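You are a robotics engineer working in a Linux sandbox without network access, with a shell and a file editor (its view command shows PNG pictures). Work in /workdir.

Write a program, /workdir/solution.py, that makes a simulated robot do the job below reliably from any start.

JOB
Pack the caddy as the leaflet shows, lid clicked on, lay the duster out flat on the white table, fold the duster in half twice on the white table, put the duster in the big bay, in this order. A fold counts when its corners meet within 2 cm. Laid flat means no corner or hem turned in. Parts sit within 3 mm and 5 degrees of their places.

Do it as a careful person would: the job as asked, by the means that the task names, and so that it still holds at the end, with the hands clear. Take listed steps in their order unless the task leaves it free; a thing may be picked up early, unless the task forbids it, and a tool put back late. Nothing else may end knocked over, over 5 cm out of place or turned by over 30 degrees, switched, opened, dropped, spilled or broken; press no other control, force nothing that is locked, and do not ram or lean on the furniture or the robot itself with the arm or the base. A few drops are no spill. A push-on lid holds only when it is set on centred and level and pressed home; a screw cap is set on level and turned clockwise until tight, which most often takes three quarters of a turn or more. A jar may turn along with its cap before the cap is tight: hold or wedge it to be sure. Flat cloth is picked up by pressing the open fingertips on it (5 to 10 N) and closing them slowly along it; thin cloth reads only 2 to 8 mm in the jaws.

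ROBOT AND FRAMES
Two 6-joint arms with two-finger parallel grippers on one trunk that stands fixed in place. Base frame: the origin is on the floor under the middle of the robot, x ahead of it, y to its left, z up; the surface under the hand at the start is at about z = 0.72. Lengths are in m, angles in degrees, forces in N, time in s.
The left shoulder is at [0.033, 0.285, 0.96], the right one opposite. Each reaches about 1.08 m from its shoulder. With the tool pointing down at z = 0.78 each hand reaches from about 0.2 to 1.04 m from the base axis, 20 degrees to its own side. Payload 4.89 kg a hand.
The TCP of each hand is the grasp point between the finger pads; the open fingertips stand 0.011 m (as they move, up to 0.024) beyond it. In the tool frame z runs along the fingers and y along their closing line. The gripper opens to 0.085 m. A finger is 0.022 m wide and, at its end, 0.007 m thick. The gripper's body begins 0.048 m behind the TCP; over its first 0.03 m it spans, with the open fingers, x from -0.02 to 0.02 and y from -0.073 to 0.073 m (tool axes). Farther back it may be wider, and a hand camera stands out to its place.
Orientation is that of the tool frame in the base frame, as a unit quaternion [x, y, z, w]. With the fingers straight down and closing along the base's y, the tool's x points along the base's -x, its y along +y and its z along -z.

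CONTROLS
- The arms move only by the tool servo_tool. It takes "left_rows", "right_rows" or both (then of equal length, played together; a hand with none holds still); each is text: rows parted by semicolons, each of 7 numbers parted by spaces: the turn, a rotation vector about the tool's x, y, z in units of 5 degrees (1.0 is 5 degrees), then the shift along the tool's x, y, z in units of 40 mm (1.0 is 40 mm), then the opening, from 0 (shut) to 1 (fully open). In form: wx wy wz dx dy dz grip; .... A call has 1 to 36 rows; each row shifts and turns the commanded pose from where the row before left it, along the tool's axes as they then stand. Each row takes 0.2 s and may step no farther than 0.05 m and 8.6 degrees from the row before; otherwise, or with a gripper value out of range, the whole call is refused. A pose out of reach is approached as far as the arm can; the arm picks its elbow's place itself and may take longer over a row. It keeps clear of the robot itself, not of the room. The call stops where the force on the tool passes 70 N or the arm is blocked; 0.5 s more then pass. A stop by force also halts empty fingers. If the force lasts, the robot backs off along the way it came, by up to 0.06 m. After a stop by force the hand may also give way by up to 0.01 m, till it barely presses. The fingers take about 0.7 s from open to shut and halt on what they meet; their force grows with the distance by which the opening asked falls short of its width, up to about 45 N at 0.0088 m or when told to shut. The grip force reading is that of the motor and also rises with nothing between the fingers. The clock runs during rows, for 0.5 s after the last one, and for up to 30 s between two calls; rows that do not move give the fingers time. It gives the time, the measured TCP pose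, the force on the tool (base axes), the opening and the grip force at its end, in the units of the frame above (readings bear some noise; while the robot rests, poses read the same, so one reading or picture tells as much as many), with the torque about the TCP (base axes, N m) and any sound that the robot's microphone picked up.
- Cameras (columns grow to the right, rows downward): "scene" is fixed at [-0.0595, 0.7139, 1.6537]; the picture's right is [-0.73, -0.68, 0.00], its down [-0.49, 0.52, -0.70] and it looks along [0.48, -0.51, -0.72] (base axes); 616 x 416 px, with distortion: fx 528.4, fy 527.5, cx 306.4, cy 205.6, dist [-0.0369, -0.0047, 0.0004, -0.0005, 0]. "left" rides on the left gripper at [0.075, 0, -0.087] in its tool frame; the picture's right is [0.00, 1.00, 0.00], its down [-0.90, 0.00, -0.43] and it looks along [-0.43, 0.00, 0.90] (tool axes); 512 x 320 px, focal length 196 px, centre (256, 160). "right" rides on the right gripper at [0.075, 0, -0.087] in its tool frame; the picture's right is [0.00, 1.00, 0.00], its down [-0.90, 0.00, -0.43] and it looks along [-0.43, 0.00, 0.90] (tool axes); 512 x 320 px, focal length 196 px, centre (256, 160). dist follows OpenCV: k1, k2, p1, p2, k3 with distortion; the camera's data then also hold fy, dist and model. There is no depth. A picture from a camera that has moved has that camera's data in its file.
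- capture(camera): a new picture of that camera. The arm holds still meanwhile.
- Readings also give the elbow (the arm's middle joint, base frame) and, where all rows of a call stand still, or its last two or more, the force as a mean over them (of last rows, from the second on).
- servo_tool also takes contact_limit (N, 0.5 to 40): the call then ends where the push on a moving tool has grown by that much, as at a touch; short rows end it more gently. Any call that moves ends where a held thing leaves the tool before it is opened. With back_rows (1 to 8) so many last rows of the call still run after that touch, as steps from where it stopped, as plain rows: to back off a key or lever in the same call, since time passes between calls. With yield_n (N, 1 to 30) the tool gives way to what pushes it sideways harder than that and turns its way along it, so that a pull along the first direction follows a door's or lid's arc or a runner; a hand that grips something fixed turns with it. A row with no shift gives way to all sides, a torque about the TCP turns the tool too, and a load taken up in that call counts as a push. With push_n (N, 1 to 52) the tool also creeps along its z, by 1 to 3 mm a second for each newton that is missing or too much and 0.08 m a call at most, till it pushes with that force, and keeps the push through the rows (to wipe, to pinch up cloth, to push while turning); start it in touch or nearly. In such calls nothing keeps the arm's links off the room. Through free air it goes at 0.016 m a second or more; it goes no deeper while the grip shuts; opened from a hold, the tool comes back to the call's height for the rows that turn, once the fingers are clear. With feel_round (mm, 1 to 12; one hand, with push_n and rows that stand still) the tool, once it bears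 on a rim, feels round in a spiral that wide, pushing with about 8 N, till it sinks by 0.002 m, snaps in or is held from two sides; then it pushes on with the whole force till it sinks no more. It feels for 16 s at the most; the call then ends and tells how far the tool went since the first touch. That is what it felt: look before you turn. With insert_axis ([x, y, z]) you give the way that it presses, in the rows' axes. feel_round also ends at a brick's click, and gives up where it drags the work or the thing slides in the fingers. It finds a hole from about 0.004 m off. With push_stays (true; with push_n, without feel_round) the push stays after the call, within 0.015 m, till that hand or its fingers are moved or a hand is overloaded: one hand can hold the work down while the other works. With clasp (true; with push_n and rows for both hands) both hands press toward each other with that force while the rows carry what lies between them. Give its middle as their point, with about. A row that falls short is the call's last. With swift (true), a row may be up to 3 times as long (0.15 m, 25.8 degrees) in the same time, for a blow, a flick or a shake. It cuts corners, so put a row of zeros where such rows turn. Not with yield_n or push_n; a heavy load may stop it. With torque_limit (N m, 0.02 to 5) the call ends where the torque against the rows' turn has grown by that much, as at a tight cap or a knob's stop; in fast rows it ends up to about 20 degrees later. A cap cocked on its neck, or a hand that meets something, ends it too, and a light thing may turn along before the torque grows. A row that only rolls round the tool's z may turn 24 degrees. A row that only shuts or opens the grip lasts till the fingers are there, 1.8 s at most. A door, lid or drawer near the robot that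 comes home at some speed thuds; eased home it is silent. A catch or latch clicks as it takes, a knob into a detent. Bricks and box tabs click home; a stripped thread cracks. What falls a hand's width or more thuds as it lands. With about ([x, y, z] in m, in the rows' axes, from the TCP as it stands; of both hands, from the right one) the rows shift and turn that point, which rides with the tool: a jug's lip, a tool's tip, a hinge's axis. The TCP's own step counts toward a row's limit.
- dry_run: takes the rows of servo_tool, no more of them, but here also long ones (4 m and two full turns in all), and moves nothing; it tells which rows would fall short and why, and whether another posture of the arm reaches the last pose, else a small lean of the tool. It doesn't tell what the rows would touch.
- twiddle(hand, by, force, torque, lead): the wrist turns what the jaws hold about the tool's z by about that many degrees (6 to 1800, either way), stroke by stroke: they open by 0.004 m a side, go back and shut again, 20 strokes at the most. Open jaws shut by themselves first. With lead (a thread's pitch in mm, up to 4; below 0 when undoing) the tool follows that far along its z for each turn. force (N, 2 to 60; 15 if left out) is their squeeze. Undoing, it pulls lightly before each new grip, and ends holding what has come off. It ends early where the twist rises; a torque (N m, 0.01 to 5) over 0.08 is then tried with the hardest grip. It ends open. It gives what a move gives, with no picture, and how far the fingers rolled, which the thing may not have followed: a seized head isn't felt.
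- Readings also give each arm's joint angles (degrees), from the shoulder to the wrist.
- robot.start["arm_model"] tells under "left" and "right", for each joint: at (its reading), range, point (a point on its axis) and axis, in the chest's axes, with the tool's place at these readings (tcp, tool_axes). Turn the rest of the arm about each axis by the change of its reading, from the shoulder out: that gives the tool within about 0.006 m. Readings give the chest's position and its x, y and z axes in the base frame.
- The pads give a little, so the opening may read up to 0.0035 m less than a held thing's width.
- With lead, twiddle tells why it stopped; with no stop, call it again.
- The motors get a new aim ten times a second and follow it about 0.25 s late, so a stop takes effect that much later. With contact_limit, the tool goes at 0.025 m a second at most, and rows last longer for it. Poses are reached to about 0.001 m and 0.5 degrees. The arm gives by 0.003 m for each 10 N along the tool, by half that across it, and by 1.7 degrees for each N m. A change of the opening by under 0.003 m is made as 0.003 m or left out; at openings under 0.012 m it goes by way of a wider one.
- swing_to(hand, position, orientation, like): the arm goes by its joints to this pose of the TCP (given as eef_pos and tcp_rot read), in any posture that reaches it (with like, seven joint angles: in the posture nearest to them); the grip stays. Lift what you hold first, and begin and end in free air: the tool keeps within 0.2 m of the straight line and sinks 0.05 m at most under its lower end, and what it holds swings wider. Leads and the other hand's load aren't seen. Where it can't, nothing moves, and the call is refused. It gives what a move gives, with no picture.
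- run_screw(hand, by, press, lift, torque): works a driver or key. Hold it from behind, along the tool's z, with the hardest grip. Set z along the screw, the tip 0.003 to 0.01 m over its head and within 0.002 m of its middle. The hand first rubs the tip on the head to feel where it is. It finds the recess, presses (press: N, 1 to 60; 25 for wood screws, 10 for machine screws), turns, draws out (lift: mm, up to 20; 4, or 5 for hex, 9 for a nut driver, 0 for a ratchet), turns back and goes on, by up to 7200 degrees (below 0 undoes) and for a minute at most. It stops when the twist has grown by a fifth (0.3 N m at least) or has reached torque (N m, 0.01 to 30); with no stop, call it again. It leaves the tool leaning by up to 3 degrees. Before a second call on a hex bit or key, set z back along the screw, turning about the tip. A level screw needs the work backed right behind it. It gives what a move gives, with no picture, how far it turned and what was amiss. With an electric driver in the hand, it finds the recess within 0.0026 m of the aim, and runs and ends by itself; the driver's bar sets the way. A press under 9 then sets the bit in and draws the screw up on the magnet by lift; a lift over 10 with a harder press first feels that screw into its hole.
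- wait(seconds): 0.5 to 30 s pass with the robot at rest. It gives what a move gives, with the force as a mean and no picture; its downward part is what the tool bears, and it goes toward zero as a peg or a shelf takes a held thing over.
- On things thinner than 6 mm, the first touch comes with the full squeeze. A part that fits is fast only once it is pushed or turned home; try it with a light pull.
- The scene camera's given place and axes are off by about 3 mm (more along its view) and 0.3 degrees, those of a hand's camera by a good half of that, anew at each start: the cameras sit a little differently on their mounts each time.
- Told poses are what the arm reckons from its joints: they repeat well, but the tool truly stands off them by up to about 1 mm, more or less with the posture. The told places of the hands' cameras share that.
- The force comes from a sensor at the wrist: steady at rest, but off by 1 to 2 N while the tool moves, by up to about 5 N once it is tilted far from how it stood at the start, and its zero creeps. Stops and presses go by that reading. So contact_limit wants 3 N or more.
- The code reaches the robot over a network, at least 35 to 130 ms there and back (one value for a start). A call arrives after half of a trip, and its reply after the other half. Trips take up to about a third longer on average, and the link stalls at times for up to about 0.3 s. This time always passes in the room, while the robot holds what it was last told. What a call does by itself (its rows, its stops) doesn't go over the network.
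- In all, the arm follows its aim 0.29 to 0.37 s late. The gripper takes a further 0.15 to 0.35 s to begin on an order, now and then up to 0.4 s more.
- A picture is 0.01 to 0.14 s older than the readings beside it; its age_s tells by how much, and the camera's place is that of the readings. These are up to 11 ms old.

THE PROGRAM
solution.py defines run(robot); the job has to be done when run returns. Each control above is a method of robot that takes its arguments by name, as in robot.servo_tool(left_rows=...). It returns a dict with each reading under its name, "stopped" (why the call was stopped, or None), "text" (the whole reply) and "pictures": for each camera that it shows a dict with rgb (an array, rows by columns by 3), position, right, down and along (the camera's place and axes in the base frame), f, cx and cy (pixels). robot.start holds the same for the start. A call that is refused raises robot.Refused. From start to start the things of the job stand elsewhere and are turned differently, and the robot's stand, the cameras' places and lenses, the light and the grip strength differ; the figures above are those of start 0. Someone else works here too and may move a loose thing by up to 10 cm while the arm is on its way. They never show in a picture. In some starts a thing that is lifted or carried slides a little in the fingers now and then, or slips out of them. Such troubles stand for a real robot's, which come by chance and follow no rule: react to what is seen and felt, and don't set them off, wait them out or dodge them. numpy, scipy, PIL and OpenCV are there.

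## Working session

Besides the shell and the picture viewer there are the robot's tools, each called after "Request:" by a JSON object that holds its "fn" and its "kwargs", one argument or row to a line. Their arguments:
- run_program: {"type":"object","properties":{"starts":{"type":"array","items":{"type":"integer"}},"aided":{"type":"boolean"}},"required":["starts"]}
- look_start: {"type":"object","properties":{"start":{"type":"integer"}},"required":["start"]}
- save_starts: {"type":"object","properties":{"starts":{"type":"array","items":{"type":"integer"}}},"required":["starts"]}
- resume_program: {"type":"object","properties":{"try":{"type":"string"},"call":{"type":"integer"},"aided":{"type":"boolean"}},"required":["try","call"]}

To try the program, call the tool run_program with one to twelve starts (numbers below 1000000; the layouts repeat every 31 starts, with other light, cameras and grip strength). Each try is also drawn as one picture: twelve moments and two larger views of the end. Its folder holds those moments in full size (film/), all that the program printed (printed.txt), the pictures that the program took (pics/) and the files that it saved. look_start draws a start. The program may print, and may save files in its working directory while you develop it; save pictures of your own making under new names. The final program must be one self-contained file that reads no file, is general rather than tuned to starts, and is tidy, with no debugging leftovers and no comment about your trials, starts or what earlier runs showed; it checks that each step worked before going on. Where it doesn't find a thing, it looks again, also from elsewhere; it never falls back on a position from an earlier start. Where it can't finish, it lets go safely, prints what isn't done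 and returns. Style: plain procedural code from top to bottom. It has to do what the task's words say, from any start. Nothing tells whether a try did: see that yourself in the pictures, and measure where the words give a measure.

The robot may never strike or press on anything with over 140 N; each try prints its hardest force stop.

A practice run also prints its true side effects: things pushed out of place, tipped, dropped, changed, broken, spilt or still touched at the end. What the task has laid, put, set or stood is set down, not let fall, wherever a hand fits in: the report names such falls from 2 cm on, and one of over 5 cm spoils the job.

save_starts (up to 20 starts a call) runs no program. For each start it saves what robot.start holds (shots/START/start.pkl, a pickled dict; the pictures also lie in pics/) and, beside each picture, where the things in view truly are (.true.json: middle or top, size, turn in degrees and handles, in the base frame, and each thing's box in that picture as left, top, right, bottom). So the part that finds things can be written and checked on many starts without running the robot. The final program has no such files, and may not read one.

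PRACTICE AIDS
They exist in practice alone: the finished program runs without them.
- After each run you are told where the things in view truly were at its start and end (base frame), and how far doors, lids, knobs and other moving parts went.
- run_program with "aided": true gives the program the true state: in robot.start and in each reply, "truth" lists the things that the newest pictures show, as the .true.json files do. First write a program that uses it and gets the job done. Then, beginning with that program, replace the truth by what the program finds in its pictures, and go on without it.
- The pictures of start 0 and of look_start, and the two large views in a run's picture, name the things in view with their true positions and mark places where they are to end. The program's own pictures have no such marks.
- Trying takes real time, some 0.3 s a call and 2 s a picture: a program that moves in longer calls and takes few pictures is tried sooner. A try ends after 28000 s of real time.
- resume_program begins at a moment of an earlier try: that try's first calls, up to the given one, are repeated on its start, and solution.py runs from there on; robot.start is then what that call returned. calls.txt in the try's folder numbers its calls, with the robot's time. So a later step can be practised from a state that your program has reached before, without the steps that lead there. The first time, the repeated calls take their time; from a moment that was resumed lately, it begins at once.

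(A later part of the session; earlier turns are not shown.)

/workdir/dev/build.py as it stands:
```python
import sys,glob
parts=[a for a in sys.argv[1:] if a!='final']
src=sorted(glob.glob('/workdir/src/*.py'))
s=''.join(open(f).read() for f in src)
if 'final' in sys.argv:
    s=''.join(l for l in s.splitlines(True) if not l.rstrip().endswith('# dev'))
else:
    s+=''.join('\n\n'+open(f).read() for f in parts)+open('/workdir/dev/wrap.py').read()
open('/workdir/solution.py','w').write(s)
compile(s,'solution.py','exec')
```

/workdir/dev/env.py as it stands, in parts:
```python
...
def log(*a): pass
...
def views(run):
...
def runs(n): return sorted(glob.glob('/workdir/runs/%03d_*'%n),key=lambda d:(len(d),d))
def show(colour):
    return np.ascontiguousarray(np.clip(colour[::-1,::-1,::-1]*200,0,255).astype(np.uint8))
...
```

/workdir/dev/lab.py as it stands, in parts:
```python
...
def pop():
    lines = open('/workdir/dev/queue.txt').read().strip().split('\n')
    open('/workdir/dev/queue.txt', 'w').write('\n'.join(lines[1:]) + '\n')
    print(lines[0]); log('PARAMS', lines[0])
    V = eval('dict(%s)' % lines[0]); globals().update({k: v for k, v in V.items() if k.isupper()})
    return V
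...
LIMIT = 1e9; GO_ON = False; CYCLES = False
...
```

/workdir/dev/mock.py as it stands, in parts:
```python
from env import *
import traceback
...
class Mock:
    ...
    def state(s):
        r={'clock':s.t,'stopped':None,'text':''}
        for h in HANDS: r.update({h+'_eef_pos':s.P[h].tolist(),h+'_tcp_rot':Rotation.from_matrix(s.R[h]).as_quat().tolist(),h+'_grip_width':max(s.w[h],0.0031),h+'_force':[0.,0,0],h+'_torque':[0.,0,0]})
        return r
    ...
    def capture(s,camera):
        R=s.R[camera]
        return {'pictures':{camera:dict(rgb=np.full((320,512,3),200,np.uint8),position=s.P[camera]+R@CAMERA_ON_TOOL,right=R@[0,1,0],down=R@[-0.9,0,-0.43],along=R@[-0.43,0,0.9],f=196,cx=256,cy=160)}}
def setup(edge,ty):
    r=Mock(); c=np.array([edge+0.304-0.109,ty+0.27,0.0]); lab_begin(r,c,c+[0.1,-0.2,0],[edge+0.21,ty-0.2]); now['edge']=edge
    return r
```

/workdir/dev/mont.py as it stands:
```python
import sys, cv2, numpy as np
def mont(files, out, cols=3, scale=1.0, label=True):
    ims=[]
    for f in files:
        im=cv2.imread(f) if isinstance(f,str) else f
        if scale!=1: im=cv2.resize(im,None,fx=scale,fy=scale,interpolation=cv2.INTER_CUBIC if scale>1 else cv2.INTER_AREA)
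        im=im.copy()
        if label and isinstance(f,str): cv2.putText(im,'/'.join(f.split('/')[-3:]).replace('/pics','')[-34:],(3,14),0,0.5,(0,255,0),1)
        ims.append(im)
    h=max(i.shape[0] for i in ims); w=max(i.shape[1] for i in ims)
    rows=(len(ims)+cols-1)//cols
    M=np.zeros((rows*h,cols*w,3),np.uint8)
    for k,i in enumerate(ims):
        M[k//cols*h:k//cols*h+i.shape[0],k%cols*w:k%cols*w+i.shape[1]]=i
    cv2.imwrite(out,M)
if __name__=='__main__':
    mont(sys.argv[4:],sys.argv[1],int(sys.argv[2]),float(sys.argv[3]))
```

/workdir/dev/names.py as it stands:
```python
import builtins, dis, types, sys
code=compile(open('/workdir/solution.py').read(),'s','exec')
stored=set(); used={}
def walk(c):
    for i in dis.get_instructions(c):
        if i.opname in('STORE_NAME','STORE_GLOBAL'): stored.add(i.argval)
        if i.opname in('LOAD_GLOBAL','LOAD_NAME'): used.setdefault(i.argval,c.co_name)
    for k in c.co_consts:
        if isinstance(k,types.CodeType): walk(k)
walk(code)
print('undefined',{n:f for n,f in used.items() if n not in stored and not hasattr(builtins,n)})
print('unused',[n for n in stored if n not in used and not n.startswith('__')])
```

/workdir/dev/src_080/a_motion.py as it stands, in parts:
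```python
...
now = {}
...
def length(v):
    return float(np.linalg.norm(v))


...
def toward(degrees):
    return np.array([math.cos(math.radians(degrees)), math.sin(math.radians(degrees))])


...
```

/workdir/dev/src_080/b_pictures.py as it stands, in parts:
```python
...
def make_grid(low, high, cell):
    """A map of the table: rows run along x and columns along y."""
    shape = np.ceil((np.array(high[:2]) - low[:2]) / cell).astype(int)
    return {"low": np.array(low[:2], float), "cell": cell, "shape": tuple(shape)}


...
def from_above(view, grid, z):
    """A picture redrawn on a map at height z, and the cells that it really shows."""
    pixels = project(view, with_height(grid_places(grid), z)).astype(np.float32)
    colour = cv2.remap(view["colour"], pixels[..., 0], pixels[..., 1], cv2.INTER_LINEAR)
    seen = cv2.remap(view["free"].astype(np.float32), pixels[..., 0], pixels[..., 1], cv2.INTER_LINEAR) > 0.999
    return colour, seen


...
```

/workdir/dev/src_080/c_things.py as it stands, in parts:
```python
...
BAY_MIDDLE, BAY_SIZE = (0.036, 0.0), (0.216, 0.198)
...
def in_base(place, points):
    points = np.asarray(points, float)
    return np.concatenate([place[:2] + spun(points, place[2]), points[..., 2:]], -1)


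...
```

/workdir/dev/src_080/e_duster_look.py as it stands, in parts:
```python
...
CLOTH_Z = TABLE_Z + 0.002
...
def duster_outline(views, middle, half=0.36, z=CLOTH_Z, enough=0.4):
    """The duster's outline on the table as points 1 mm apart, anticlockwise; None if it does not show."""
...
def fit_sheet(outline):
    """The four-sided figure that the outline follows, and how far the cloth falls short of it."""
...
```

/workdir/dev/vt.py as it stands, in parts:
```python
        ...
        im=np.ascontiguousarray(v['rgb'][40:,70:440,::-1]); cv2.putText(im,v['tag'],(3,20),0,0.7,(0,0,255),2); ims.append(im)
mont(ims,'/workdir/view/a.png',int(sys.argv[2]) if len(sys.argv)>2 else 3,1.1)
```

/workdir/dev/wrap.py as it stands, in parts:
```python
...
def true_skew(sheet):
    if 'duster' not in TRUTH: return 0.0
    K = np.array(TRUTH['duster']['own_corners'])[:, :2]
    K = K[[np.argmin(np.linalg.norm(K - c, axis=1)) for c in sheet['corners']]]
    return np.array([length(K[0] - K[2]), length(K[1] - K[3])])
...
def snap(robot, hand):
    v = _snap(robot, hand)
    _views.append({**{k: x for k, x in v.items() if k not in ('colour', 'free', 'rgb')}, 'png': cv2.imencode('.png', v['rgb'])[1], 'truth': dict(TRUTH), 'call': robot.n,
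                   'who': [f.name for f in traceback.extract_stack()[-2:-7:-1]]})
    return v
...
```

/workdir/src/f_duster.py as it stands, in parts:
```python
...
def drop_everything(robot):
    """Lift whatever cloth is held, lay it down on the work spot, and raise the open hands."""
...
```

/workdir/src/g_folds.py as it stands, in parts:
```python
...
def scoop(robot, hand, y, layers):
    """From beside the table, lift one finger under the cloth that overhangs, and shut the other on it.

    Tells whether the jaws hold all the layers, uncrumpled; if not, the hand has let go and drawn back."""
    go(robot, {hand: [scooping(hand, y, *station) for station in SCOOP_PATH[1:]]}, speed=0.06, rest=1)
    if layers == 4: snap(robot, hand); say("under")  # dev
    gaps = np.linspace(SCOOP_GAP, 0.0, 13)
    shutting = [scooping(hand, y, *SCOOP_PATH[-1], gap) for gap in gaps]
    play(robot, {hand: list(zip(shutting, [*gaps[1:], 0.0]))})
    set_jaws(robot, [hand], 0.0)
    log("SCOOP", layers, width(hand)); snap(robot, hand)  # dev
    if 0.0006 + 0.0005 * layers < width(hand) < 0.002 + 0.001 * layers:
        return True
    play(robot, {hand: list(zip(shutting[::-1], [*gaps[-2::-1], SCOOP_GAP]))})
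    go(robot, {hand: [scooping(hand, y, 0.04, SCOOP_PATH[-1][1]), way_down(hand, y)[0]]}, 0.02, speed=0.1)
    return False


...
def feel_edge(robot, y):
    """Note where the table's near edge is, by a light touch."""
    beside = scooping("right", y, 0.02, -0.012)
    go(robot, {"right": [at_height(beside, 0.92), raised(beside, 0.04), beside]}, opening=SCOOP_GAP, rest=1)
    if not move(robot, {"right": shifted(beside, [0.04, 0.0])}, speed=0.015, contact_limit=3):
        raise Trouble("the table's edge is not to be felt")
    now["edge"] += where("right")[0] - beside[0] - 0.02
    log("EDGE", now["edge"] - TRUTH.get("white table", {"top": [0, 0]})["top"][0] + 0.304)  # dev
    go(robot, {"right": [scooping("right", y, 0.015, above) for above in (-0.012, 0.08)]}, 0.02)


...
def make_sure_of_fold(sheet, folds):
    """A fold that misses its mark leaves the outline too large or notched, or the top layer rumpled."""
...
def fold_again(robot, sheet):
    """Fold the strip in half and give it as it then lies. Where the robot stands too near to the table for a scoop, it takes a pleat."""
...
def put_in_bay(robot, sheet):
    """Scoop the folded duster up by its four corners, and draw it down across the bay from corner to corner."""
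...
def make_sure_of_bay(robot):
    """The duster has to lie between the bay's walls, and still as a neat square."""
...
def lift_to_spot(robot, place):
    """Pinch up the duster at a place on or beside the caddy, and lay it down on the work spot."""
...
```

```bash
cd /workdir/dev; cat > t2.py <<'EOF'
exec(open('mock.py').read().replace('from env import *',open('env.py').read()))
_views=[{}]
def mk(c):
    c=np.array(c,float); o=np.vstack([a+np.linspace(0,1,int(length(b-a)*1000),endpoint=False)[:,None]*(b-a) for a,b in zip(c,np.roll(c,-1,0))])
    s=fit_sheet(o); s['heights']=np.zeros(4); return s
def rect(x0,x1,y0,y1): return mk([[x0,y0],[x1,y0],[x1,y1],[x0,y1]])
_cap=Mock.capture
def cap(s,camera): return _cap(s,'left' if camera=='scene' else camera) if camera!='scene' else {'pictures':{'scene':{'rgb':np.zeros((4,4,3),np.uint8)}}}
Mock.capture=cap
_st=Mock.servo_tool
def st(s,**k):
    r=_st(s,**k)
    if 'contact_limit' in k: r['stopped']='touch'
    return r
Mock.servo_tool=st
for flags in ((True,True),(False,False)):
  GO_ON,CYCLES=flags
  for edge,ty in ((0.36,0.1),(0.5,-0.05)):
    r=setup(edge,ty); now['spine']=toward(0); sp=now['spot']
    fails=[1,0,1,0]
    def state(s,_s=Mock.state):
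        d=_s(s)
        return d
    n=[0]
    def measure_sheet(robot,folds=0):
        now['view']=snap(robot,'right'); e=now['edge']
        if folds==1: return rect(e-0.016,e+0.314,sp[1]-0.08,sp[1]+0.085)
        n[0]+=1
        if n[0]==1: return rect(now['duster'][0]-0.082,now['duster'][0]+0.083,now['duster'][1]-0.082,now['duster'][1]+0.083)
        m=now['duster']; d=0.1166
        return mk([m+[-d,0],m+[0,-d],m+[d,0],m+[0,d]])
    _w=lambda h: now[h+'_grip_width']
    def width(h):
        if sys._getframe(1).f_code.co_name=='scoop' and sys._getframe(1).f_code.co_varnames and 'if 0.0006' in open('/workdir/src/g_folds.py').read().split('\n')[sys._getframe(1).f_lineno-1]:
            return 0.012 if fails.pop(0) else 0.003
        return _w(h)
    sheet=rect(sp[0]-0.082,sp[0]+0.083,sp[1]-0.165,sp[1]+0.165)
    sheet=make_sure_of_fold(fold_again(r,sheet),2); t=r.t
    put_in_bay(r,sheet)
    try: make_sure_of_bay(r)
    except Trouble as x: print(x); drop_everything(r)
    lift_to_spot(r,in_base(now['places']['caddy'],BAY_MIDDLE))
    print(edge,ty,t,r.t,fails,len(r.bad),r.bad[:3])
EOF
python3 t2.py 2>&1 | cut -c1-600
```

```text
the duster did not get into the bay
0.36 0.1 86.40000000000069 210.59999999999658 [] 0 []
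the duster did not get into the bay
0.5 -0.05 87.80000000000071 208.5999999999967 [] 0 []
the duster did not get into the bay
0.36 0.1 59.400000000000304 183.59999999999812 [] 0 []
the duster did not get into the bay
0.5 -0.05 60.00000000000031 180.79999999999828 [] 0 []
```

```bash
cd /workdir; cat > dev/x24.py <<'EOF'
GO_ON = CYCLES = True; LIMIT = 1120
EOF
python3 dev/build.py dev/lab.py dev/x24.py; python3 dev/names.py
```

```text
undefined {}
unused ['print_', '_time', 'pop', 'os', 'no_packing', 'lab_begin']
```

Request:
{"fn": "run_program", "kwargs": {
  "starts": [435,436,437,438,440,441,442,447,450,458,462,464],
  "aided": true
}}

```text
start 435: the program ran to its end; ended at 1121 s after 548 calls; force stops 0; side effects: wk duster is still touched; picture: runs/081_start435/film.png
truly, at the start (base frame, m): little wax tin middle [0.442, 0.018, 0.736], turned 42.0 degrees; cork block middle [0.64, -0.016, 0.735], turned 15.0 degrees; dark filler stick middle [0.754, 0.097, 0.755], turned -88.0 degrees; wax brush middle [0.704, 0.095, 0.767], turned -88.0 degrees; red wax lid middle [0.556, 0.032, 0.725], turned -164.0 degrees; duster middle [0.57, -0.231, 0.751], its own corners [[0.625, -0.23, 0.721], [0.617, -0.347, 0.721], [0.642, -0.243, 0.735], [0.513, -0.122, 0.721]], 17% lying open; white table top [0.667, -0.01, 0.72], turned -90.0 degrees; big bay top [0.594, 0.26, 0.725], turned -90.0 degrees; polishing caddy middle [0.558, 0.26, 0.734], turned -90.0 degrees; caddy leaflet middle [0.848, 0.356, 0.853], turned -86.0 degrees; brush holder middle [0.729, 0.096, 0.73], turned -88.0 degrees
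truly, at the end (base frame, m): little wax tin middle [0.446, 0.33, 0.742], turned 23.0 degrees; cork block middle [0.446, 0.267, 0.741], turned -90.0 degrees; dark filler stick middle [0.445, 0.218, 0.756], turned 179.0 degrees; wax brush middle [0.445, 0.177, 0.768], turned -108.0 degrees; red wax lid middle [0.446, 0.33, 0.758], turned 178.0 degrees; duster middle [0.554, -0.144, 0.722], its own corners [[0.405, -0.315, 0.721], [0.702, -0.305, 0.735], [0.709, 0.027, 0.727], [0.399, 0.016, 0.725]], 92% lying open; white table top [0.667, -0.01, 0.72], turned -90.0 degrees; big bay top [0.596, 0.26, 0.725], turned -90.0 degrees; brush holder middle [0.729, 0.096, 0.73], turned -88.0 degrees; polishing caddy middle [0.56, 0.26, 0.734], turned -90.0 degrees
bay [3, 6, 6, 10, 10, 11] z[7, 8, 17, 7] 0.25 0.745
TimeoutError: limit

start 436: the program ran to its end; ended at 1121 s after 614 calls; force stops 0; side effects: wk duster is still touched; picture: runs/081_start436/film.png
truly, at the start (base frame, m): little wax tin middle [0.422, 0.07, 0.736], turned -107.0 degrees; cork block middle [0.63, 0.014, 0.735], turned -127.0 degrees; dark filler stick middle [0.692, 0.105, 0.755], turned -95.0 degrees; wax brush middle [0.642, 0.109, 0.767], turned -95.0 degrees; red wax lid middle [0.546, 0.09, 0.725], turned -95.0 degrees; duster middle [0.549, -0.238, 0.745], its own corners [[0.614, -0.241, 0.722], [0.565, -0.352, 0.721], [0.602, -0.243, 0.773], [0.505, -0.115, 0.721]], 21% lying open; white table top [0.667, -0.01, 0.72], turned -90.0 degrees; big bay top [0.594, 0.26, 0.725], turned -90.0 degrees; polishing caddy middle [0.558, 0.26, 0.734], turned -90.0 degrees; brush holder middle [0.667, 0.107, 0.73], turned -95.0 degrees; caddy leaflet middle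 [0.868, 0.345, 0.853], turned -87.0 degrees
truly, at the end (base frame, m): little wax tin middle [0.444, 0.329, 0.742], turned -126.0 degrees; cork block middle [0.443, 0.267, 0.741], turned -90.0 degrees; dark filler stick middle [0.444, 0.217, 0.756], turned 180.0 degrees; wax brush middle [0.444, 0.176, 0.768], turned -115.0 degrees; red wax lid middle [0.444, 0.329, 0.758], turned -109.0 degrees; duster middle [0.565, -0.133, 0.722], its own corners [[0.669, 0.032, 0.735], [0.664, -0.28, 0.735], [0.404, -0.299, 0.725], [0.413, 0.033, 0.721]], 86% lying open; white table top [0.667, -0.01, 0.72], turned -90.0 degrees; big bay top [0.594, 0.259, 0.725], turned -90.0 degrees; brush holder middle [0.667, 0.107, 0.73], turned -95.0 degrees; polishing caddy middle [0.558, 0.259, 0.734], turned -90.0 degrees; caddy leaflet middle [0.868, 0.345, 0.853], turned -87.0 degrees
bay [1, 1, 11, 12, 12, 12] z[8, 7, 19, 19] 0.26 0.756
TimeoutError: limit

start 437: the program ran to its end; ended at 1124 s after 606 calls; force stops 0; side effects: none; picture: runs/081_start437/film.png
truly, at the start (base frame, m): little wax tin middle [0.571, 0.244, 0.736], turned -88.0 degrees; cork block middle [0.653, 0.251, 0.735], turned 77.0 degrees; dark filler stick middle [0.884, 0.192, 0.755], turned -56.0 degrees; wax brush middle [0.843, 0.164, 0.767], turned -56.0 degrees; red wax lid middle [0.675, 0.168, 0.725], turned 48.0 degrees; duster middle [0.675, -0.049, 0.745], its own corners [[0.736, -0.051, 0.721], [0.725, -0.161, 0.721], [0.719, -0.049, 0.765], [0.594, 0.073, 0.725]], 18% lying open; white table top [0.817, 0.14, 0.72], turned -90.0 degrees; big bay top [0.744, 0.41, 0.725], turned -90.0 degrees; polishing caddy middle [0.708, 0.41, 0.734], turned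 -90.0 degrees; brush holder middle [0.864, 0.178, 0.73], turned -56.0 degrees; caddy leaflet middle [1.012, 0.502, 0.853], turned -86.0 degrees
truly, at the end (base frame, m): little wax tin middle [0.595, 0.48, 0.742], turned -89.0 degrees; cork block middle [0.595, 0.417, 0.741], turned 89.0 degrees; dark filler stick middle [0.593, 0.368, 0.756], turned 180.0 degrees; wax brush middle [0.594, 0.327, 0.768], turned -75.0 degrees; red wax lid middle [0.595, 0.48, 0.758], turned 26.0 degrees; duster middle [0.747, -0.088, 0.724], its own corners [[0.927, -0.201, 0.734], [0.62, -0.135, 0.73], [0.57, 0.042, 0.723], [0.827, 0.063, 0.724]], 69% lying open; white table top [0.817, 0.14, 0.72], turned -90.0 degrees; big bay top [0.745, 0.41, 0.725], turned -90.0 degrees; polishing caddy middle [0.709, 0.41, 0.734], turned -90.0 degrees
bay [4, 7, 9, 19, 21, 21] z[27, 6, 24, 25] 0.25 0.747
TimeoutError: limit

start 438: the program ran to its end; ended at 1121 s after 611 calls; force stops 0; side effects: none; picture: runs/081_start438/film.png
truly, at the start (base frame, m): little wax tin middle [0.748, 0.176, 0.736], turned 82.0 degrees; cork block middle [0.771, 0.092, 0.735], turned -96.0 degrees; dark filler stick middle [0.882, 0.174, 0.755], turned -95.0 degrees; wax brush middle [0.832, 0.178, 0.767], turned -95.0 degrees; red wax lid middle [0.591, 0.178, 0.725], turned 36.0 degrees; duster middle [0.667, -0.084, 0.744], its own corners [[0.697, -0.107, 0.721], [0.642, -0.182, 0.724], [0.736, -0.105, 0.721], [0.676, 0.031, 0.721]], 15% lying open; white table top [0.817, 0.09, 0.72], turned -90.0 degrees; big bay top [0.744, 0.36, 0.725], turned -90.0 degrees; polishing caddy middle [0.708, 0.36, 0.734], turned -90.0 degrees; brush holder middle [0.857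, 0.176, 0.73], turned -95.0 degrees; caddy leaflet middle [1.012, 0.447, 0.853], turned -93.0 degrees
truly, at the end (base frame, m): little wax tin middle [0.596, 0.429, 0.742], turned 62.0 degrees; cork block middle [0.595, 0.367, 0.741], turned -90.0 degrees; dark filler stick middle [0.594, 0.319, 0.756], turned 179.0 degrees; wax brush middle [0.593, 0.276, 0.768], turned -117.0 degrees; red wax lid middle [0.596, 0.429, 0.758], turned 15.0 degrees; duster middle [0.71, -0.056, 0.722], its own corners [[0.889, 0.09, 0.727], [0.816, -0.216, 0.722], [0.54, -0.218, 0.721], [0.555, 0.116, 0.721]], 92% lying open; white table top [0.817, 0.09, 0.72], turned -90.0 degrees; big bay top [0.745, 0.358, 0.725], turned -91.0 degrees; brush holder middle [0.857, 0.176, 0.73], turned -95.0 degrees; polishing caddy middle [0.709, 0.358, 0.734], turned -91.0 degrees
TimeoutError: limit

start 440: the program ran to its end; ended at 1132 s after 562 calls; force stops 0; side effects: wk duster is still touched; picture: runs/081_start440/film.png
truly, at the start (base frame, m): little wax tin middle [0.734, 0.093, 0.736], turned 93.0 degrees; cork block middle [0.645, 0.155, 0.735], turned -141.0 degrees; dark filler stick middle [0.879, 0.121, 0.755], turned -80.0 degrees; wax brush middle [0.83, 0.112, 0.767], turned -80.0 degrees; red wax lid middle [0.918, 0.012, 0.725], turned 179.0 degrees; duster middle [0.748, -0.14, 0.746], its own corners [[0.792, -0.145, 0.721], [0.767, -0.24, 0.721], [0.771, -0.121, 0.777], [0.688, -0.072, 0.721]], 18% lying open; white table top [0.817, 0.04, 0.72], turned -90.0 degrees; big bay top [0.744, 0.31, 0.725], turned -90.0 degrees; polishing caddy middle [0.708, 0.31, 0.734], turned -90.0 degrees; brush holder middle [0.854, 0.117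, 0.73], turned -80.0 degrees; caddy leaflet middle [0.993, 0.407, 0.853], turned -91.0 degrees
truly, at the end (base frame, m): little wax tin middle [0.595, 0.378, 0.742], turned 73.0 degrees; cork block middle [0.595, 0.315, 0.741], turned -89.0 degrees; dark filler stick middle [0.595, 0.267, 0.756], turned 0.0 degrees; wax brush middle [0.595, 0.225, 0.768], turned -101.0 degrees; red wax lid middle [0.595, 0.378, 0.758], turned -180.0 degrees; duster middle [0.624, -0.129, 0.722], its own corners [[0.553, -0.297, 0.726], [0.551, -0.297, 0.721], [0.548, 0.037, 0.721], [0.549, 0.035, 0.722]], 48% lying open; white table top [0.817, 0.04, 0.72], turned -90.0 degrees; big bay top [0.746, 0.309, 0.725], turned -90.0 degrees; brush holder middle [0.855, 0.116, 0.73], turned -80.0 degrees; polishing caddy middle [0.71, 0.309, 0.734], turned -90.0 degrees
bay [2, 5, 12, 13, 13, 13] z[19, 7, 7, 20] 0.26 0.746
TimeoutError: limit

start 441: the program ran to its end; ended at 1128 s after 589 calls; force stops 0; side effects: wk duster is still touched; picture: runs/081_start441/film.png
truly, at the start (base frame, m): little wax tin middle [0.734, 0.097, 0.736], turned 61.0 degrees; cork block middle [0.642, 0.094, 0.735], turned 65.0 degrees; dark filler stick middle [0.901, 0.135, 0.755], turned -94.0 degrees; wax brush middle [0.851, 0.138, 0.767], turned -94.0 degrees; red wax lid middle [0.865, 0.046, 0.725], turned -33.0 degrees; duster middle [0.757, -0.152, 0.744], its own corners [[0.805, -0.179, 0.721], [0.717, -0.244, 0.721], [0.774, -0.134, 0.776], [0.766, -0.041, 0.721]], 19% lying open; white table top [0.867, 0.04, 0.72], turned -90.0 degrees; big bay top [0.794, 0.31, 0.725], turned -90.0 degrees; polishing caddy middle [0.758, 0.31, 0.734], turned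 -90.0 degrees; caddy leaflet middle [1.052, 0.405, 0.853], turned -92.0 degrees; brush holder middle [0.876, 0.136, 0.73], turned -94.0 degrees
truly, at the end (base frame, m): little wax tin middle [0.645, 0.378, 0.742], turned 62.0 degrees; cork block middle [0.646, 0.315, 0.741], turned 90.0 degrees; dark filler stick middle [0.645, 0.265, 0.756], turned 180.0 degrees; wax brush middle [0.645, 0.224, 0.768], turned -116.0 degrees; red wax lid middle [0.645, 0.378, 0.758], turned -53.0 degrees; duster middle [0.76, -0.104, 0.723], its own corners [[0.895, 0.055, 0.729], [0.603, 0.069, 0.726], [0.593, -0.262, 0.721], [0.894, -0.257, 0.743]], 89% lying open; white table top [0.867, 0.04, 0.72], turned -90.0 degrees; big bay top [0.796, 0.308, 0.725], turned -90.0 degrees; brush holder middle [0.876, 0.136, 0.73], turned -94.0 degrees; polishing caddy middle [0.76, 0.308, 0.734], turned -90.0 degrees; caddy leaflet middle [1.052, 0.405, 0.853], turned -92.0 degrees
bay [2, 3, 4, 4, 5, 5] z[8, 8, 9, 7] 0.27 0.74
TimeoutError: limit

start 442: the program ran to its end; ended at 1121 s after 626 calls; force stops 0; side effects: none; picture: runs/081_start442/film.png
truly, at the start (base frame, m): little wax tin middle [0.549, 0.104, 0.736], turned 88.0 degrees; cork block middle [0.708, 0.112, 0.735], turned 80.0 degrees; dark filler stick middle [0.766, 0.188, 0.755], turned -89.0 degrees; wax brush middle [0.716, 0.187, 0.767], turned -89.0 degrees; red wax lid middle [0.604, 0.201, 0.725], turned 96.0 degrees; duster middle [0.643, -0.107, 0.746], its own corners [[0.693, -0.136, 0.721], [0.62, -0.224, 0.721], [0.704, -0.142, 0.756], [0.601, 0.011, 0.721]], 21% lying open; white table top [0.767, 0.09, 0.72], turned -90.0 degrees; big bay top [0.694, 0.36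, 0.725], turned -90.0 degrees; polishing caddy middle [0.658, 0.36, 0.734], turned -90.0 degrees; brush holder middle [0.741, 0.188, 0.73], turned -89.0 degrees
truly, at the end (base frame, m): little wax tin middle [0.545, 0.429, 0.742], turned 67.0 degrees; cork block middle [0.545, 0.365, 0.741], turned 90.0 degrees; dark filler stick middle [0.544, 0.316, 0.756], turned -180.0 degrees; wax brush middle [0.545, 0.276, 0.768], turned -110.0 degrees; red wax lid middle [0.545, 0.429, 0.758], turned 55.0 degrees; duster middle [0.687, 0.366, 0.73], its own corners [[0.613, 0.449, 0.727], [0.612, 0.443, 0.727], [0.615, 0.446, 0.727], [0.615, 0.438, 0.736]], 27% lying open; white table top [0.767, 0.09, 0.72], turned -90.0 degrees; big bay top [0.695, 0.359, 0.725], turned -90.0 degrees; polishing caddy middle [0.659, 0.359, 0.734], turned -90.0 degrees; brush holder middle [0.741, 0.188, 0.73], turned -89.0 degrees; caddy leaflet middle [0.98, 0.427, 0.853], turned -90.0 degrees; corner cap middle [0.538, -0.725, 0.739], turned -90.0 degrees; corner cap middle [0.538, -0.767, 0.739], turned -90.0 degrees; corner cap middle [0.538, -0.809, 0.739], turned -90.0 degrees; upright divider middle [0.703, -0.725, 0.768], turned -90.0 degrees; corner cap middle [0.538, -0.851, 0.739], turned -90.0 degrees
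bay [4, 4, 6, 11, 12, 14] z[7, 7, 7, 16] 0.27 0.752
TimeoutError: limit

start 447: the program ran to its end; ended at 1120 s after 605 calls; force stops 1, the hardest at 70 N; side effects: wk duster is still touched; picture: runs/081_start447/film.png
truly, at the start (base frame, m): little wax tin middle [0.407, -0.057, 0.736], turned 60.0 degrees; cork block middle [0.551, 0.048, 0.735], turned 82.0 degrees; dark filler stick middle [0.673, 0.045, 0.755], turned -82.0 degrees; wax brush middle [0.623, 0.037, 0.767], turned -82.0 degrees; red wax lid middle [0.59, -0.051, 0.725], turned 153.0 degrees; duster middle [0.461, -0.231, 0.744], its own corners [[0.506, -0.261, 0.721], [0.442, -0.334, 0.721], [0.481, -0.208, 0.774], [0.446, -0.104, 0.721]], 24% lying open; white table top [0.617, -0.06, 0.72], turned -90.0 degrees; big bay top [0.544, 0.21, 0.725], turned -90.0 degrees; polishing caddy middle [0.508, 0.21, 0.734], turned -90.0 degrees; brush holder middle [0.648, 0.041, 0.73], turned -82.0 degrees; caddy leaflet middle [0.804, 0.307, 0.853], turned -91.0 degrees
truly, at the end (base frame, m): little wax tin middle [0.394, 0.278, 0.742], turned 29.0 degrees; cork block middle [0.394, 0.216, 0.741], turned 90.0 degrees; dark filler stick middle [0.393, 0.167, 0.756], turned 179.0 degrees; wax brush middle [0.394, 0.127, 0.768], turned -102.0 degrees; red wax lid middle [0.394, 0.278, 0.758], turned 131.0 degrees; duster middle [0.638, -0.072, 0.724], its own corners [[0.47, 0.086, 0.723], [0.761, 0.071, 0.721], [0.815, -0.22, 0.73], [0.485, -0.245, 0.731]], 96% lying open; white table top [0.617, -0.06, 0.72], turned -90.0 degrees; big bay top [0.544, 0.209, 0.725], turned -90.0 degrees; brush holder middle [0.648, 0.043, 0.73], turned -80.0 degrees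; caddy leaflet middle [0.814, 0.312, 0.853], turned -88.0 degrees; polishing caddy middle [0.508, 0.209, 0.734], turned -90.0 degrees
bay [6, 10, 11, 11, 13, 14] z[8, 7, 11, 7] 0.26 0.757
TimeoutError: limit

start 450: the program ran to its end; ended at 1122 s after 581 calls; force stops 0; side effects: none; picture: runs/081_start450/film.png
truly, at the start (base frame, m): little wax tin middle [0.578, 0.037, 0.736], turned -177.0 degrees; cork block middle [0.708, 0.021, 0.735], turned -122.0 degrees; dark filler stick middle [0.86, 0.042, 0.755], turned -70.0 degrees; wax brush middle [0.813, 0.025, 0.767], turned -70.0 degrees; red wax lid middle [0.661, 0.105, 0.725], turned -94.0 degrees; duster middle [0.719, -0.206, 0.743], its own corners [[0.763, -0.251, 0.721], [0.694, -0.304, 0.721], [0.762, -0.173, 0.776], [0.746, -0.117, 0.721]], 18% lying open; white table top [0.817, -0.01, 0.72], turned -90.0 degrees; big bay top [0.744, 0.26, 0.725], turned -90.0 degrees; polishing caddy middle [0.708, 0.26, 0.734], turned -90.0 degrees
truly, at the end (base frame, m): little wax tin middle [0.594, 0.329, 0.742], turned 163.0 degrees; cork block middle [0.594, 0.266, 0.741], turned -90.0 degrees; dark filler stick middle [0.594, 0.216, 0.756], turned 180.0 degrees; wax brush middle [0.594, 0.175, 0.768], turned -91.0 degrees; red wax lid middle [0.594, 0.329, 0.758], turned -145.0 degrees; duster middle [0.739, 0.268, 0.729], its own corners [[0.665, 0.337, 0.75], [0.667, 0.342, 0.75], [0.663, 0.343, 0.743], [0.677, 0.335, 0.726]], 27% lying open; white table top [0.817, -0.01, 0.72], turned -90.0 degrees; big bay top [0.745, 0.259, 0.725], turned -90.0 degrees; brush holder middle [0.837, 0.034, 0.73], turned -70.0 degrees; polishing caddy middle [0.709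, 0.259, 0.734], turned -90.0 degrees; corner cap middle [0.588, -0.825, 0.739], turned -90.0 degrees
bay [5, 8, 9, 23, 27, 27] z[30, 30, 23, 6] 0.27 0.75
TimeoutError: limit

start 458: the program ran to its end; ended at 1121 s after 586 calls; force stops 0; side effects: none; picture: runs/081_start458/film.png
truly, at the start (base frame, m): little wax tin middle [0.568, 0.054, 0.736], turned -95.0 degrees; cork block middle [0.707, 0.043, 0.735], turned -112.0 degrees; dark filler stick middle [0.839, -0.007, 0.755], turned -61.0 degrees; wax brush middle [0.795, -0.031, 0.767], turned -61.0 degrees; red wax lid middle [0.578, -0.02, 0.725], turned 2.0 degrees; duster middle [0.71, -0.283, 0.748], its own corners [[0.767, -0.275, 0.724], [0.752, -0.372, 0.721], [0.733, -0.254, 0.776], [0.647, -0.235, 0.725]], 17% lying open; white table top [0.817, -0.06, 0.72], turned -90.0 degrees; big bay top [0.744, 0.21, 0.725], turned -90.0 degrees; polishing caddy middle [0.708, 0.21, 0.734], turned -90.0 degrees; caddy leaflet middle [1.014, 0.282, 0.853], turned -91.0 degrees; brush holder middle [0.817, -0.019, 0.73], turned -61.0 degrees
truly, at the end (base frame, m): little wax tin middle [0.595, 0.28, 0.742], turned -126.0 degrees; cork block middle [0.594, 0.216, 0.741], turned -90.0 degrees; dark filler stick middle [0.594, 0.168, 0.756], turned -180.0 degrees; wax brush middle [0.594, 0.126, 0.768], turned -82.0 degrees; red wax lid middle [0.595, 0.28, 0.758], turned -18.0 degrees; duster middle [0.772, -0.14, 0.737], its own corners [[0.66, -0.081, 0.748], [0.855, -0.138, 0.721], [0.939, -0.187, 0.727], [0.692, -0.106, 0.721]], 28% lying open; white table top [0.817, -0.06, 0.72], turned -90.0 degrees; big bay top [0.745, 0.21, 0.725], turned -90.0 degrees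; brush holder middle [0.818, -0.02, 0.73], turned -62.0 degrees; polishing caddy middle [0.709, 0.21, 0.734], turned -90.0 degrees
TimeoutError: limit

start 462: the program ran to its end; ended at 1121 s after 581 calls; force stops 0; side effects: none; picture: runs/081_start462/film.png
truly, at the start (base frame, m): little wax tin middle [0.57, 0.198, 0.736], turned -84.0 degrees; cork block middle [0.785, 0.156, 0.735], turned 65.0 degrees; dark filler stick middle [0.716, 0.202, 0.755], turned -83.0 degrees; wax brush middle [0.667, 0.196, 0.767], turned -83.0 degrees; red wax lid middle [0.869, 0.102, 0.725], turned 62.0 degrees; duster middle [0.647, -0.052, 0.746], its own corners [[0.706, -0.055, 0.727], [0.681, -0.15, 0.721], [0.697, -0.034, 0.743], [0.645, 0.039, 0.721]], 16% lying open; white table top [0.767, 0.14, 0.72], turned -90.0 degrees; big bay top [0.694, 0.41, 0.725], turned -90.0 degrees; polishing caddy middle [0.658, 0.41, 0.734], turned -90.0 degrees; brush holder middle [0.691, 0.199, 0.73], turned -83.0 degrees; caddy leaflet middle [0.978, 0.5, 0.853], turned -90.0 degrees
truly, at the end (base frame, m): little wax tin middle [0.543, 0.478, 0.742], turned -102.0 degrees; cork block middle [0.543, 0.415, 0.741], turned 90.0 degrees; dark filler stick middle [0.543, 0.367, 0.756], turned 179.0 degrees; wax brush middle [0.542, 0.326, 0.768], turned -103.0 degrees; red wax lid middle [0.543, 0.478, 0.758], turned 42.0 degrees; duster middle [0.666, -0.03, 0.721], its own corners [[0.51, -0.199, 0.721], [0.818, -0.153, 0.721], [0.833, 0.062, 0.721], [0.501, 0.036, 0.721]], 84% lying open; white table top [0.767, 0.14, 0.72], turned -90.0 degrees; big bay top [0.693, 0.408, 0.725], turned -90.0 degrees; brush holder middle [0.691, 0.199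, 0.73], turned -83.0 degrees; polishing caddy middle [0.657, 0.408, 0.734], turned -90.0 degrees
bay [4, 5, 5, 30, 31, 34] z[9, 10, 7, 7] 0.26 0.742
TimeoutError: limit

start 464: the program ran to its end; ended at 1121 s after 598 calls; force stops 0; side effects: none; picture: runs/081_start464/film.png
truly, at the start (base frame, m): little wax tin middle [0.621, 0.079, 0.736], turned 86.0 degrees; cork block middle [0.915, -0.041, 0.735], turned -39.0 degrees; dark filler stick middle [0.872, 0.111, 0.755], turned -88.0 degrees; wax brush middle [0.822, 0.11, 0.767], turned -88.0 degrees; red wax lid middle [0.701, 0.083, 0.725], turned -85.0 degrees; duster middle [0.786, -0.153, 0.748], its own corners [[0.822, -0.168, 0.721], [0.791, -0.243, 0.722], [0.84, -0.146, 0.787], [0.809, -0.06, 0.721]], 17% lying open; white table top [0.817, -0.01, 0.72], turned -90.0 degrees; big bay top [0.744, 0.26, 0.725], turned -90.0 degrees; polishing caddy middle [0.708, 0.26, 0.734], turned -90.0 degrees; brush holder middle [0.847, 0.11, 0.73], turned -88.0 degrees; caddy leaflet middle [1.013, 0.319, 0.853], turned -89.0 degrees
truly, at the end (base frame, m): little wax tin middle [0.595, 0.33, 0.742], turned 65.0 degrees; cork block middle [0.594, 0.266, 0.741], turned -90.0 degrees; dark filler stick middle [0.594, 0.217, 0.756], turned 180.0 degrees; wax brush middle [0.594, 0.176, 0.768], turned -114.0 degrees; red wax lid middle [0.595, 0.33, 0.758], turned -103.0 degrees; duster middle [0.724, -0.139, 0.721], its own corners [[0.904, -0.284, 0.733], [0.588, -0.306, 0.741], [0.543, 0.012, 0.721], [0.87, 0.033, 0.733]], 98% lying open; white table top [0.817, -0.01, 0.72], turned -90.0 degrees; big bay top [0.745, 0.259, 0.725], turned -90.0 degrees
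bay [4, 18, 19, 29, 34, 36] z[7, 24, 26, 9] 0.25 0.752
TimeoutError: limit
```

```bash
cd /workdir; for r in runs/081_*; do echo "== ${r: -3}"; awk '/^#[0-9]+ [0-9]/{t=$2} /^(MEET|TROUBLE|CHECK|LANDED|SCOOP|ROUTE|BAY|ROUGH [1-9])/{print t, $0}' $r/log.txt | grep -v "MEET trouble" | cut -c1-200; done
```

```text
== 435
431.6 MEET flat [328, 329, 329, 329, 464, 466] z[1, 10, 6, 13] 0.98 0.733
498.1 CHECK 1 [-0.0024, 0.0007, 0.0015, 0.0034] [0.0045, 0.0067, 0.002, 0.0015] [0.0013, 0.0011, 0.0021, 0.0013]
498.1 MEET fold1 [2, 12, 327, 328, 332, 333] z[1, 11, 2, 1] 0.52 0.731
572.2 SCOOP 2 0.0023
607.2 ROUTE tw30
629.2 LANDED 0.0044 0.1653
629.2 CHECK 2 [0.0007, 0.0021, 0.003, 0.0075] [0.003, 0.0015, 0.003, 0.0045] [0.0006, 0.0021, 0.001, 0.0019]
629.2 MEET fold2 [2, 5, 7, 12, 13, 14] z[2, 2, 13, 1] 0.27 0.753
629.2 ROUGH 877
681.0 SCOOP 4 0.0032
705.8 BAY [0.0036, 0.0059, 0.0016, -0.0031] [0.0085, 0.0049, 0.0023, 0.0025] [0.0018, 0.0013, 0.0014, 0.0023] [0.0907, 0.0926]
705.8 MEET bay [3, 6, 6, 10, 10, 11] z[7, 8, 17, 7] 0.25 0.745
705.8 TROUBLE again
1094.0 MEET flat [328, 330, 331, 332, 462, 472] z[1, 15, 8, 6] 0.98 0.735
== 436
552.5 MEET flat [329, 330, 334, 335, 466, 473] z[1, 7, 10, 1] 1.0 0.73
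616.9 CHECK 1 [-0.001, 0.0011, -0.0016, 0.0082] [0.0055, 0.0097, 0.0012, 0.0024] [0.0023, 0.001, 0.001, 0.0008]
616.9 MEET fold1 [7, 10, 326, 333, 333, 340] z[1, 1, 1, 1] 0.51 0.735
689.5 SCOOP 2 0.0027
723.0 ROUTE tw30
744.0 LANDED 0.0041 0.1659
744.0 CHECK 2 [0.0005, 0.0031, 0.0056, 0.0065] [0.0039, 0.0011, 0.0015, 0.0038] [0.0006, 0.0019, 0.0012, 0.0012]
744.0 MEET fold2 [3, 4, 11, 12, 12, 13] z[1, 1, 11, 13] 0.26 0.752
744.0 ROUGH 845
795.0 SCOOP 4 0.0044
818.8 BAY [0.004, 0.005, 0.0024, -0.0053] [0.0078, 0.0064, 0.0021, 0.0044] [0.0016, 0.0011, 0.0018, 0.0027] [0.0951, 0.0996]
818.8 ROUGH 1248
818.8 MEET bay [1, 1, 11, 12, 12, 12] z[8, 7, 19, 19] 0.26 0.756
818.8 TROUBLE again
== 437
459.5 MEET flat [317, 325, 328, 333, 457, 465] z[7, 14, 1, 11] 0.98 0.734
527.9 CHECK 1 [-0.0025, -0.0, -0.004, -0.0001] [0.0038, 0.0064, 0.0008, 0.0004] [0.0032, 0.0008, 0.0028, 0.0006]
527.9 MEET fold1 [2, 13, 330, 332, 335, 337] z[1, 1, 2, 13] 0.51 0.733
623.5 SCOOP 2 0.0022
659.3 ROUTE tw30
680.1 LANDED 0.0026 0.1639
680.1 CHECK 2 [-0.0032, -0.0023, -0.0006, 0.0053] [0.0023, 0.0024, 0.0016, 0.002] [0.0009, 0.0021, 0.0016, 0.0013]
680.1 MEET fold2 [2, 8, 8, 11, 11, 12] z[12, 1, 2, 2] 0.26 0.754
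680.1 ROUGH 755
732.9 SCOOP 4 0.0043
756.5 BAY [0.0036, 0.0006, -0.0028, -0.0008] [0.0031, 0.0029, 0.0019, 0.0043] [0.0011, 0.0008, 0.0021, 0.0016] [0.0913, 0.0889]
756.5 MEET bay [4, 7, 9, 19, 21, 21] z[27, 6, 24, 25] 0.25 0.747
756.5 TROUBLE again
== 438
== 440
517.0 MEET flat [324, 329, 333, 334, 466, 468] z[1, 10, 1, 1] 0.99 0.73
586.6 CHECK 1 [0.0007, 0.0019, -0.0035, 0.0059] [0.0063, 0.0103, 0.0022, 0.0005] [0.0022, 0.0012, 0.002, 0.0008]
586.6 MEET fold1 [1, 12, 329, 329, 337, 337] z[1, 1, 2, 1] 0.5 0.732
660.5 SCOOP 2 0.0021
698.4 ROUTE earlytw
721.6 LANDED 0.0058 0.1678
721.6 CHECK 2 [-0.0019, 0.0048, 0.009, 0.01] [0.002, 0.0014, 0.0008, 0.0069] [0.0006, 0.0022, 0.0024, 0.0019]
721.6 MEET fold2 [2, 6, 19, 20, 20, 21] z[20, 1, 2, 21] 0.26 0.757
721.6 ROUGH 622
775.3 SCOOP 4 0.0032
800.1 BAY [0.0078, 0.0057, 0.0036, -0.0004] [0.0085, 0.0045, 0.0026, 0.0027] [0.0015, 0.0013, 0.0008, 0.0022] [0.1009, 0.0927]
800.1 MEET bay [2, 5, 12, 13, 13, 13] z[19, 7, 7, 20] 0.26 0.746
800.1 TROUBLE again
1086.3 MEET flat [320, 323, 331, 333, 461, 463] z[4, 7, 4, 1] 0.98 0.729
== 441
362.9 TROUBLE the arm did not get where it was sent
387.8 TROUBLE the pinch did not take
646.6 MEET flat [317, 327, 328, 329, 452, 467] z[5, 12, 1, 9] 0.98 0.732
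713.0 CHECK 1 [-0.001, 0.0011, -0.0021, 0.0063] [0.0062, 0.0065, 0.0017, 0.001] [0.0022, 0.0009, 0.0026, 0.0014]
713.0 MEET fold1 [5, 14, 323, 326, 334, 337] z[5, 14, 7, 1] 0.51 0.734
785.0 SCOOP 2 0.0019
821.8 ROUTE earlytw
843.8 LANDED 0.0131 0.1622
843.8 CHECK 2 [-0.0032, 0.002, 0.006, 0.0115] [0.0014, 0.0008, 0.0105, 0.0022] [0.002, 0.0015, 0.0012, 0.0006]
843.8 MEET fold2 [2, 4, 5, 5, 6, 7] z[1, 2, 5, 1] 0.27 0.752
843.8 ROUGH 1025
902.0 SCOOP 4 0.004
926.1 BAY [0.0053, 0.0047, -0.0034, 0.0027] [0.0061, 0.005, 0.002, 0.0087] [0.002, 0.0009, 0.0032, 0.002] [0.0881, 0.0877]
926.1 MEET bay [2, 3, 4, 4, 5, 5] z[8, 8, 9, 7] 0.27 0.74
926.1 TROUBLE again
== 442
744.7 TROUBLE the pinch did not take
850.7 MEET flat [324, 325, 330, 335, 458, 471] z[6, 1, 9, 2] 0.98 0.734
915.2 CHECK 1 [-0.0001, 0.0009, -0.0017, 0.0054] [0.0041, 0.0009, 0.0021, 0.0095] [0.0008, 0.0029, 0.0009, 0.0028]
915.2 MEET fold1 [12, 13, 321, 325, 334, 338] z[12, 1, 1, 1] 0.5 0.733
984.9 SCOOP 2 0.002
1020.2 ROUTE earlytw
1042.1 LANDED 0.0016 0.1656
1042.1 CHECK 2 [0.0004, 0.0015, 0.0033, 0.0059] [0.002, 0.0014, 0.0026, 0.0029] [0.0016, 0.0008, 0.0015, 0.0006]
1042.1 MEET fold2 [2, 7, 8, 11, 17, 18] z[1, 1, 1, 10] 0.26 0.749
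1042.1 ROUGH 419
1095.2 SCOOP 4 0.0032
1118.9 BAY [-0.0013, 0.0039, -0.0013, -0.007] [0.0029, 0.004, 0.004, 0.0007] [0.0019, 0.001, 0.0022, 0.0007] [0.0898, 0.092]
1118.9 ROUGH 316
1118.9 MEET bay [4, 4, 6, 11, 12, 14] z[7, 7, 7, 16] 0.27 0.752
1118.9 TROUBLE again
== 447
526.9 MEET flat [331, 332, 332, 334, 466, 473] z[1, 9, 1, 3] 0.99 0.731
594.8 CHECK 1 [-0.0004, 0.0033, 0.0029, 0.0083] [0.0065, 0.0096, 0.0019, 0.0024] [0.0016, 0.0012, 0.0012, 0.0014]
594.8 MEET fold1 [6, 12, 327, 333, 336, 342] z[1, 1, 1, 4] 0.5 0.736
668.2 SCOOP 2 0.0032
702.1 ROUTE tw30
723.3 LANDED 0.0144 0.1607
723.3 CHECK 2 [-0.0031, 0.0013, 0.0107, 0.0116] [0.0028, 0.0022, 0.0005, 0.0071] [0.0009, 0.002, 0.0035, 0.001]
723.3 MEET fold2 [6, 7, 12, 12, 14, 17] z[1, 1, 4, 1] 0.25 0.753
723.3 ROUGH 765
779.5 SCOOP 4 0.0048
803.6 BAY [0.0142, 0.0085, -0.0012, -0.0048] [0.0075, 0.0026, 0.0021, 0.0008] [0.0011, 0.0009, 0.0016, 0.0031] [0.0979, 0.0916]
803.6 ROUGH 1090
803.6 MEET bay [6, 10, 11, 11, 13, 14] z[8, 7, 11, 7] 0.26 0.757
803.6 TROUBLE again
== 450
806.9 MEET flat [316, 330, 332, 334, 454, 474] z[10, 1, 6, 17] 1.0 0.737
882.0 CHECK 1 [-0.0021, -0.0008, 0.0003, 0.0059] [0.0052, 0.0051, 0.0009, 0.0007] [0.0017, 0.0011, 0.0021, 0.0012]
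882.0 MEET fold1 [7, 8, 329, 333, 335, 339] z[1, 2, 8, 1] 0.5 0.729
977.0 SCOOP 2 0.0024
1013.1 ROUTE earlytw
1035.8 LANDED 0.0035 0.1668
1035.8 CHECK 2 [0.0002, 0.0013, 0.0067, 0.0071] [0.0009, 0.0012, 0.003, 0.0024] [0.0016, 0.001, 0.0011, 0.0006]
1035.8 MEET fold2 [3, 6, 6, 7, 11, 12] z[13, 11, 8, 1] 0.26 0.733
1092.0 SCOOP 4 0.0032
1116.3 BAY [0.0007, 0.0038, 0.0007, -0.0026] [0.0076, 0.0044, 0.0027, 0.0019] [0.0013, 0.0015, 0.0009, 0.0017] [0.0869, 0.0917]
1116.3 MEET bay [5, 8, 9, 23, 27, 27] z[30, 30, 23, 6] 0.27 0.75
1116.3 TROUBLE again
== 458
529.0 TROUBLE the pinch did not take
843.1 TROUBLE the arm did not get where it was sent
1109.0 TROUBLE the arm did not get where it was sent (stopped in row 3 (right hand): the held thing left the tool; the commanded pose is now the measured one)
== 462
514.3 MEET flat [326, 327, 332, 333, 465, 467] z[1, 1, 8, 5] 0.99 0.731
578.3 CHECK 1 [-0.0022, 0.0011, -0.0021, 0.0036] [0.0058, 0.0016, 0.0011, 0.0036] [0.0017, 0.002, 0.0012, 0.0014]
578.3 MEET fold1 [4, 9, 329, 331, 335, 337] z[7, 6, 1, 7] 0.52 0.733
655.9 SCOOP 2 0.0019
693.0 ROUTE earlytw
715.9 LANDED 0.003 0.1663
715.9 CHECK 2 [-0.0014, -0.0008, 0.0053, 0.0058] [0.0028, 0.0016, 0.0046, 0.0025] [0.0018, 0.002, 0.0011, 0.0007]
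715.9 MEET fold2 [4, 4, 6, 22, 25, 26] z[3, 4, 1, 2] 0.25 0.771
715.9 ROUGH 577
769.6 SCOOP 4 0.003
794.0 BAY [0.0041, 0.0024, 0.0003, -0.0035] [0.0047, 0.0021, 0.0042, 0.0027] [0.0016, 0.0009, 0.0007, 0.0017] [0.0882, 0.1001]
794.0 MEET bay [4, 5, 5, 30, 31, 34] z[9, 10, 7, 7] 0.26 0.742
794.0 TROUBLE again
== 464
567.1 MEET flat [329, 332, 335, 336, 470, 472] z[5, 5, 1, 1] 1.0 0.728
637.4 CHECK 1 [-0.0013, -0.0006, -0.003, 0.0061] [0.0059, 0.0003, 0.0009, 0.0073] [0.0009, 0.0028, 0.0009, 0.0023]
637.4 MEET fold1 [2, 2, 334, 335, 336, 337] z[1, 1, 1, 1] 0.51 0.732
710.4 SCOOP 2 0.0024
746.4 ROUTE earlytw
768.2 LANDED 0.0032 0.1638
768.2 CHECK 2 [0.0003, 0.0012, 0.0029, 0.0054] [0.001, 0.0014, 0.0013, 0.0028] [0.0015, 0.0008, 0.0011, 0.0007]
768.2 MEET fold2 [2, 12, 12, 36, 41, 41] z[1, 29, 13, 1] 0.26 0.749
768.2 ROUGH 317
822.2 SCOOP 4 0.0032
845.8 BAY [0.0012, 0.004, -0.0016, -0.0043] [0.0048, 0.0027, 0.003, 0.0017] [0.003, 0.001, 0.001, 0.0012] [0.0923, 0.0974]
845.8 ROUGH 202
845.8 MEET bay [4, 18, 19, 29, 34, 36] z[7, 24, 26, 9] 0.25 0.752
845.8 TROUBLE again
```

```bash
cd /workdir/dev; cat > t2.py <<'EOF'
from env import *
ims=[];ims2=[]
for r in runs(81):
    V=views(r); T=[v for v in V if 'tag' in v]
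    if not T: continue
    i=V.index(T[-1]) if False else [k for k,v in enumerate(V) if 'tag' in v][-1]
    route=[l.split()[1] for l in open(r+'/log.txt') if l.startswith('ROUTE')][0]
    V[i+1]['tag']='*'+route
    for v in T+[V[i+1]]:
        im=np.ascontiguousarray(v['rgb'][70:270,130:380,::-1]); cv2.putText(im,r[-3:]+v['tag'],(3,16),0,0.6,(0,0,255),2); ims.append(im)
    v=[v for v in V[i:] if 'measure_sheet' in v['who']][1]
    o=duster_outline([v],np.array(v['truth']['duster']['own_corners'])[:,:2].mean(0)-0.08,0.3); g=make_grid(o.mean(0)-0.11,o.mean(0)+0.135,0.001)
    im=show(from_above(v,g,CLOTH_Z)[0])[:200]; im=cv2.copyMakeBorder(im,0,0,0,250-im.shape[1],0); ims.append(im)
mont(ims[:30],'/workdir/view/a.png',6,1.0); mont(ims[30:],'/workdir/view/b.png',6,1.0)
EOF
python3 t2.py
```

```text
(no output)
```

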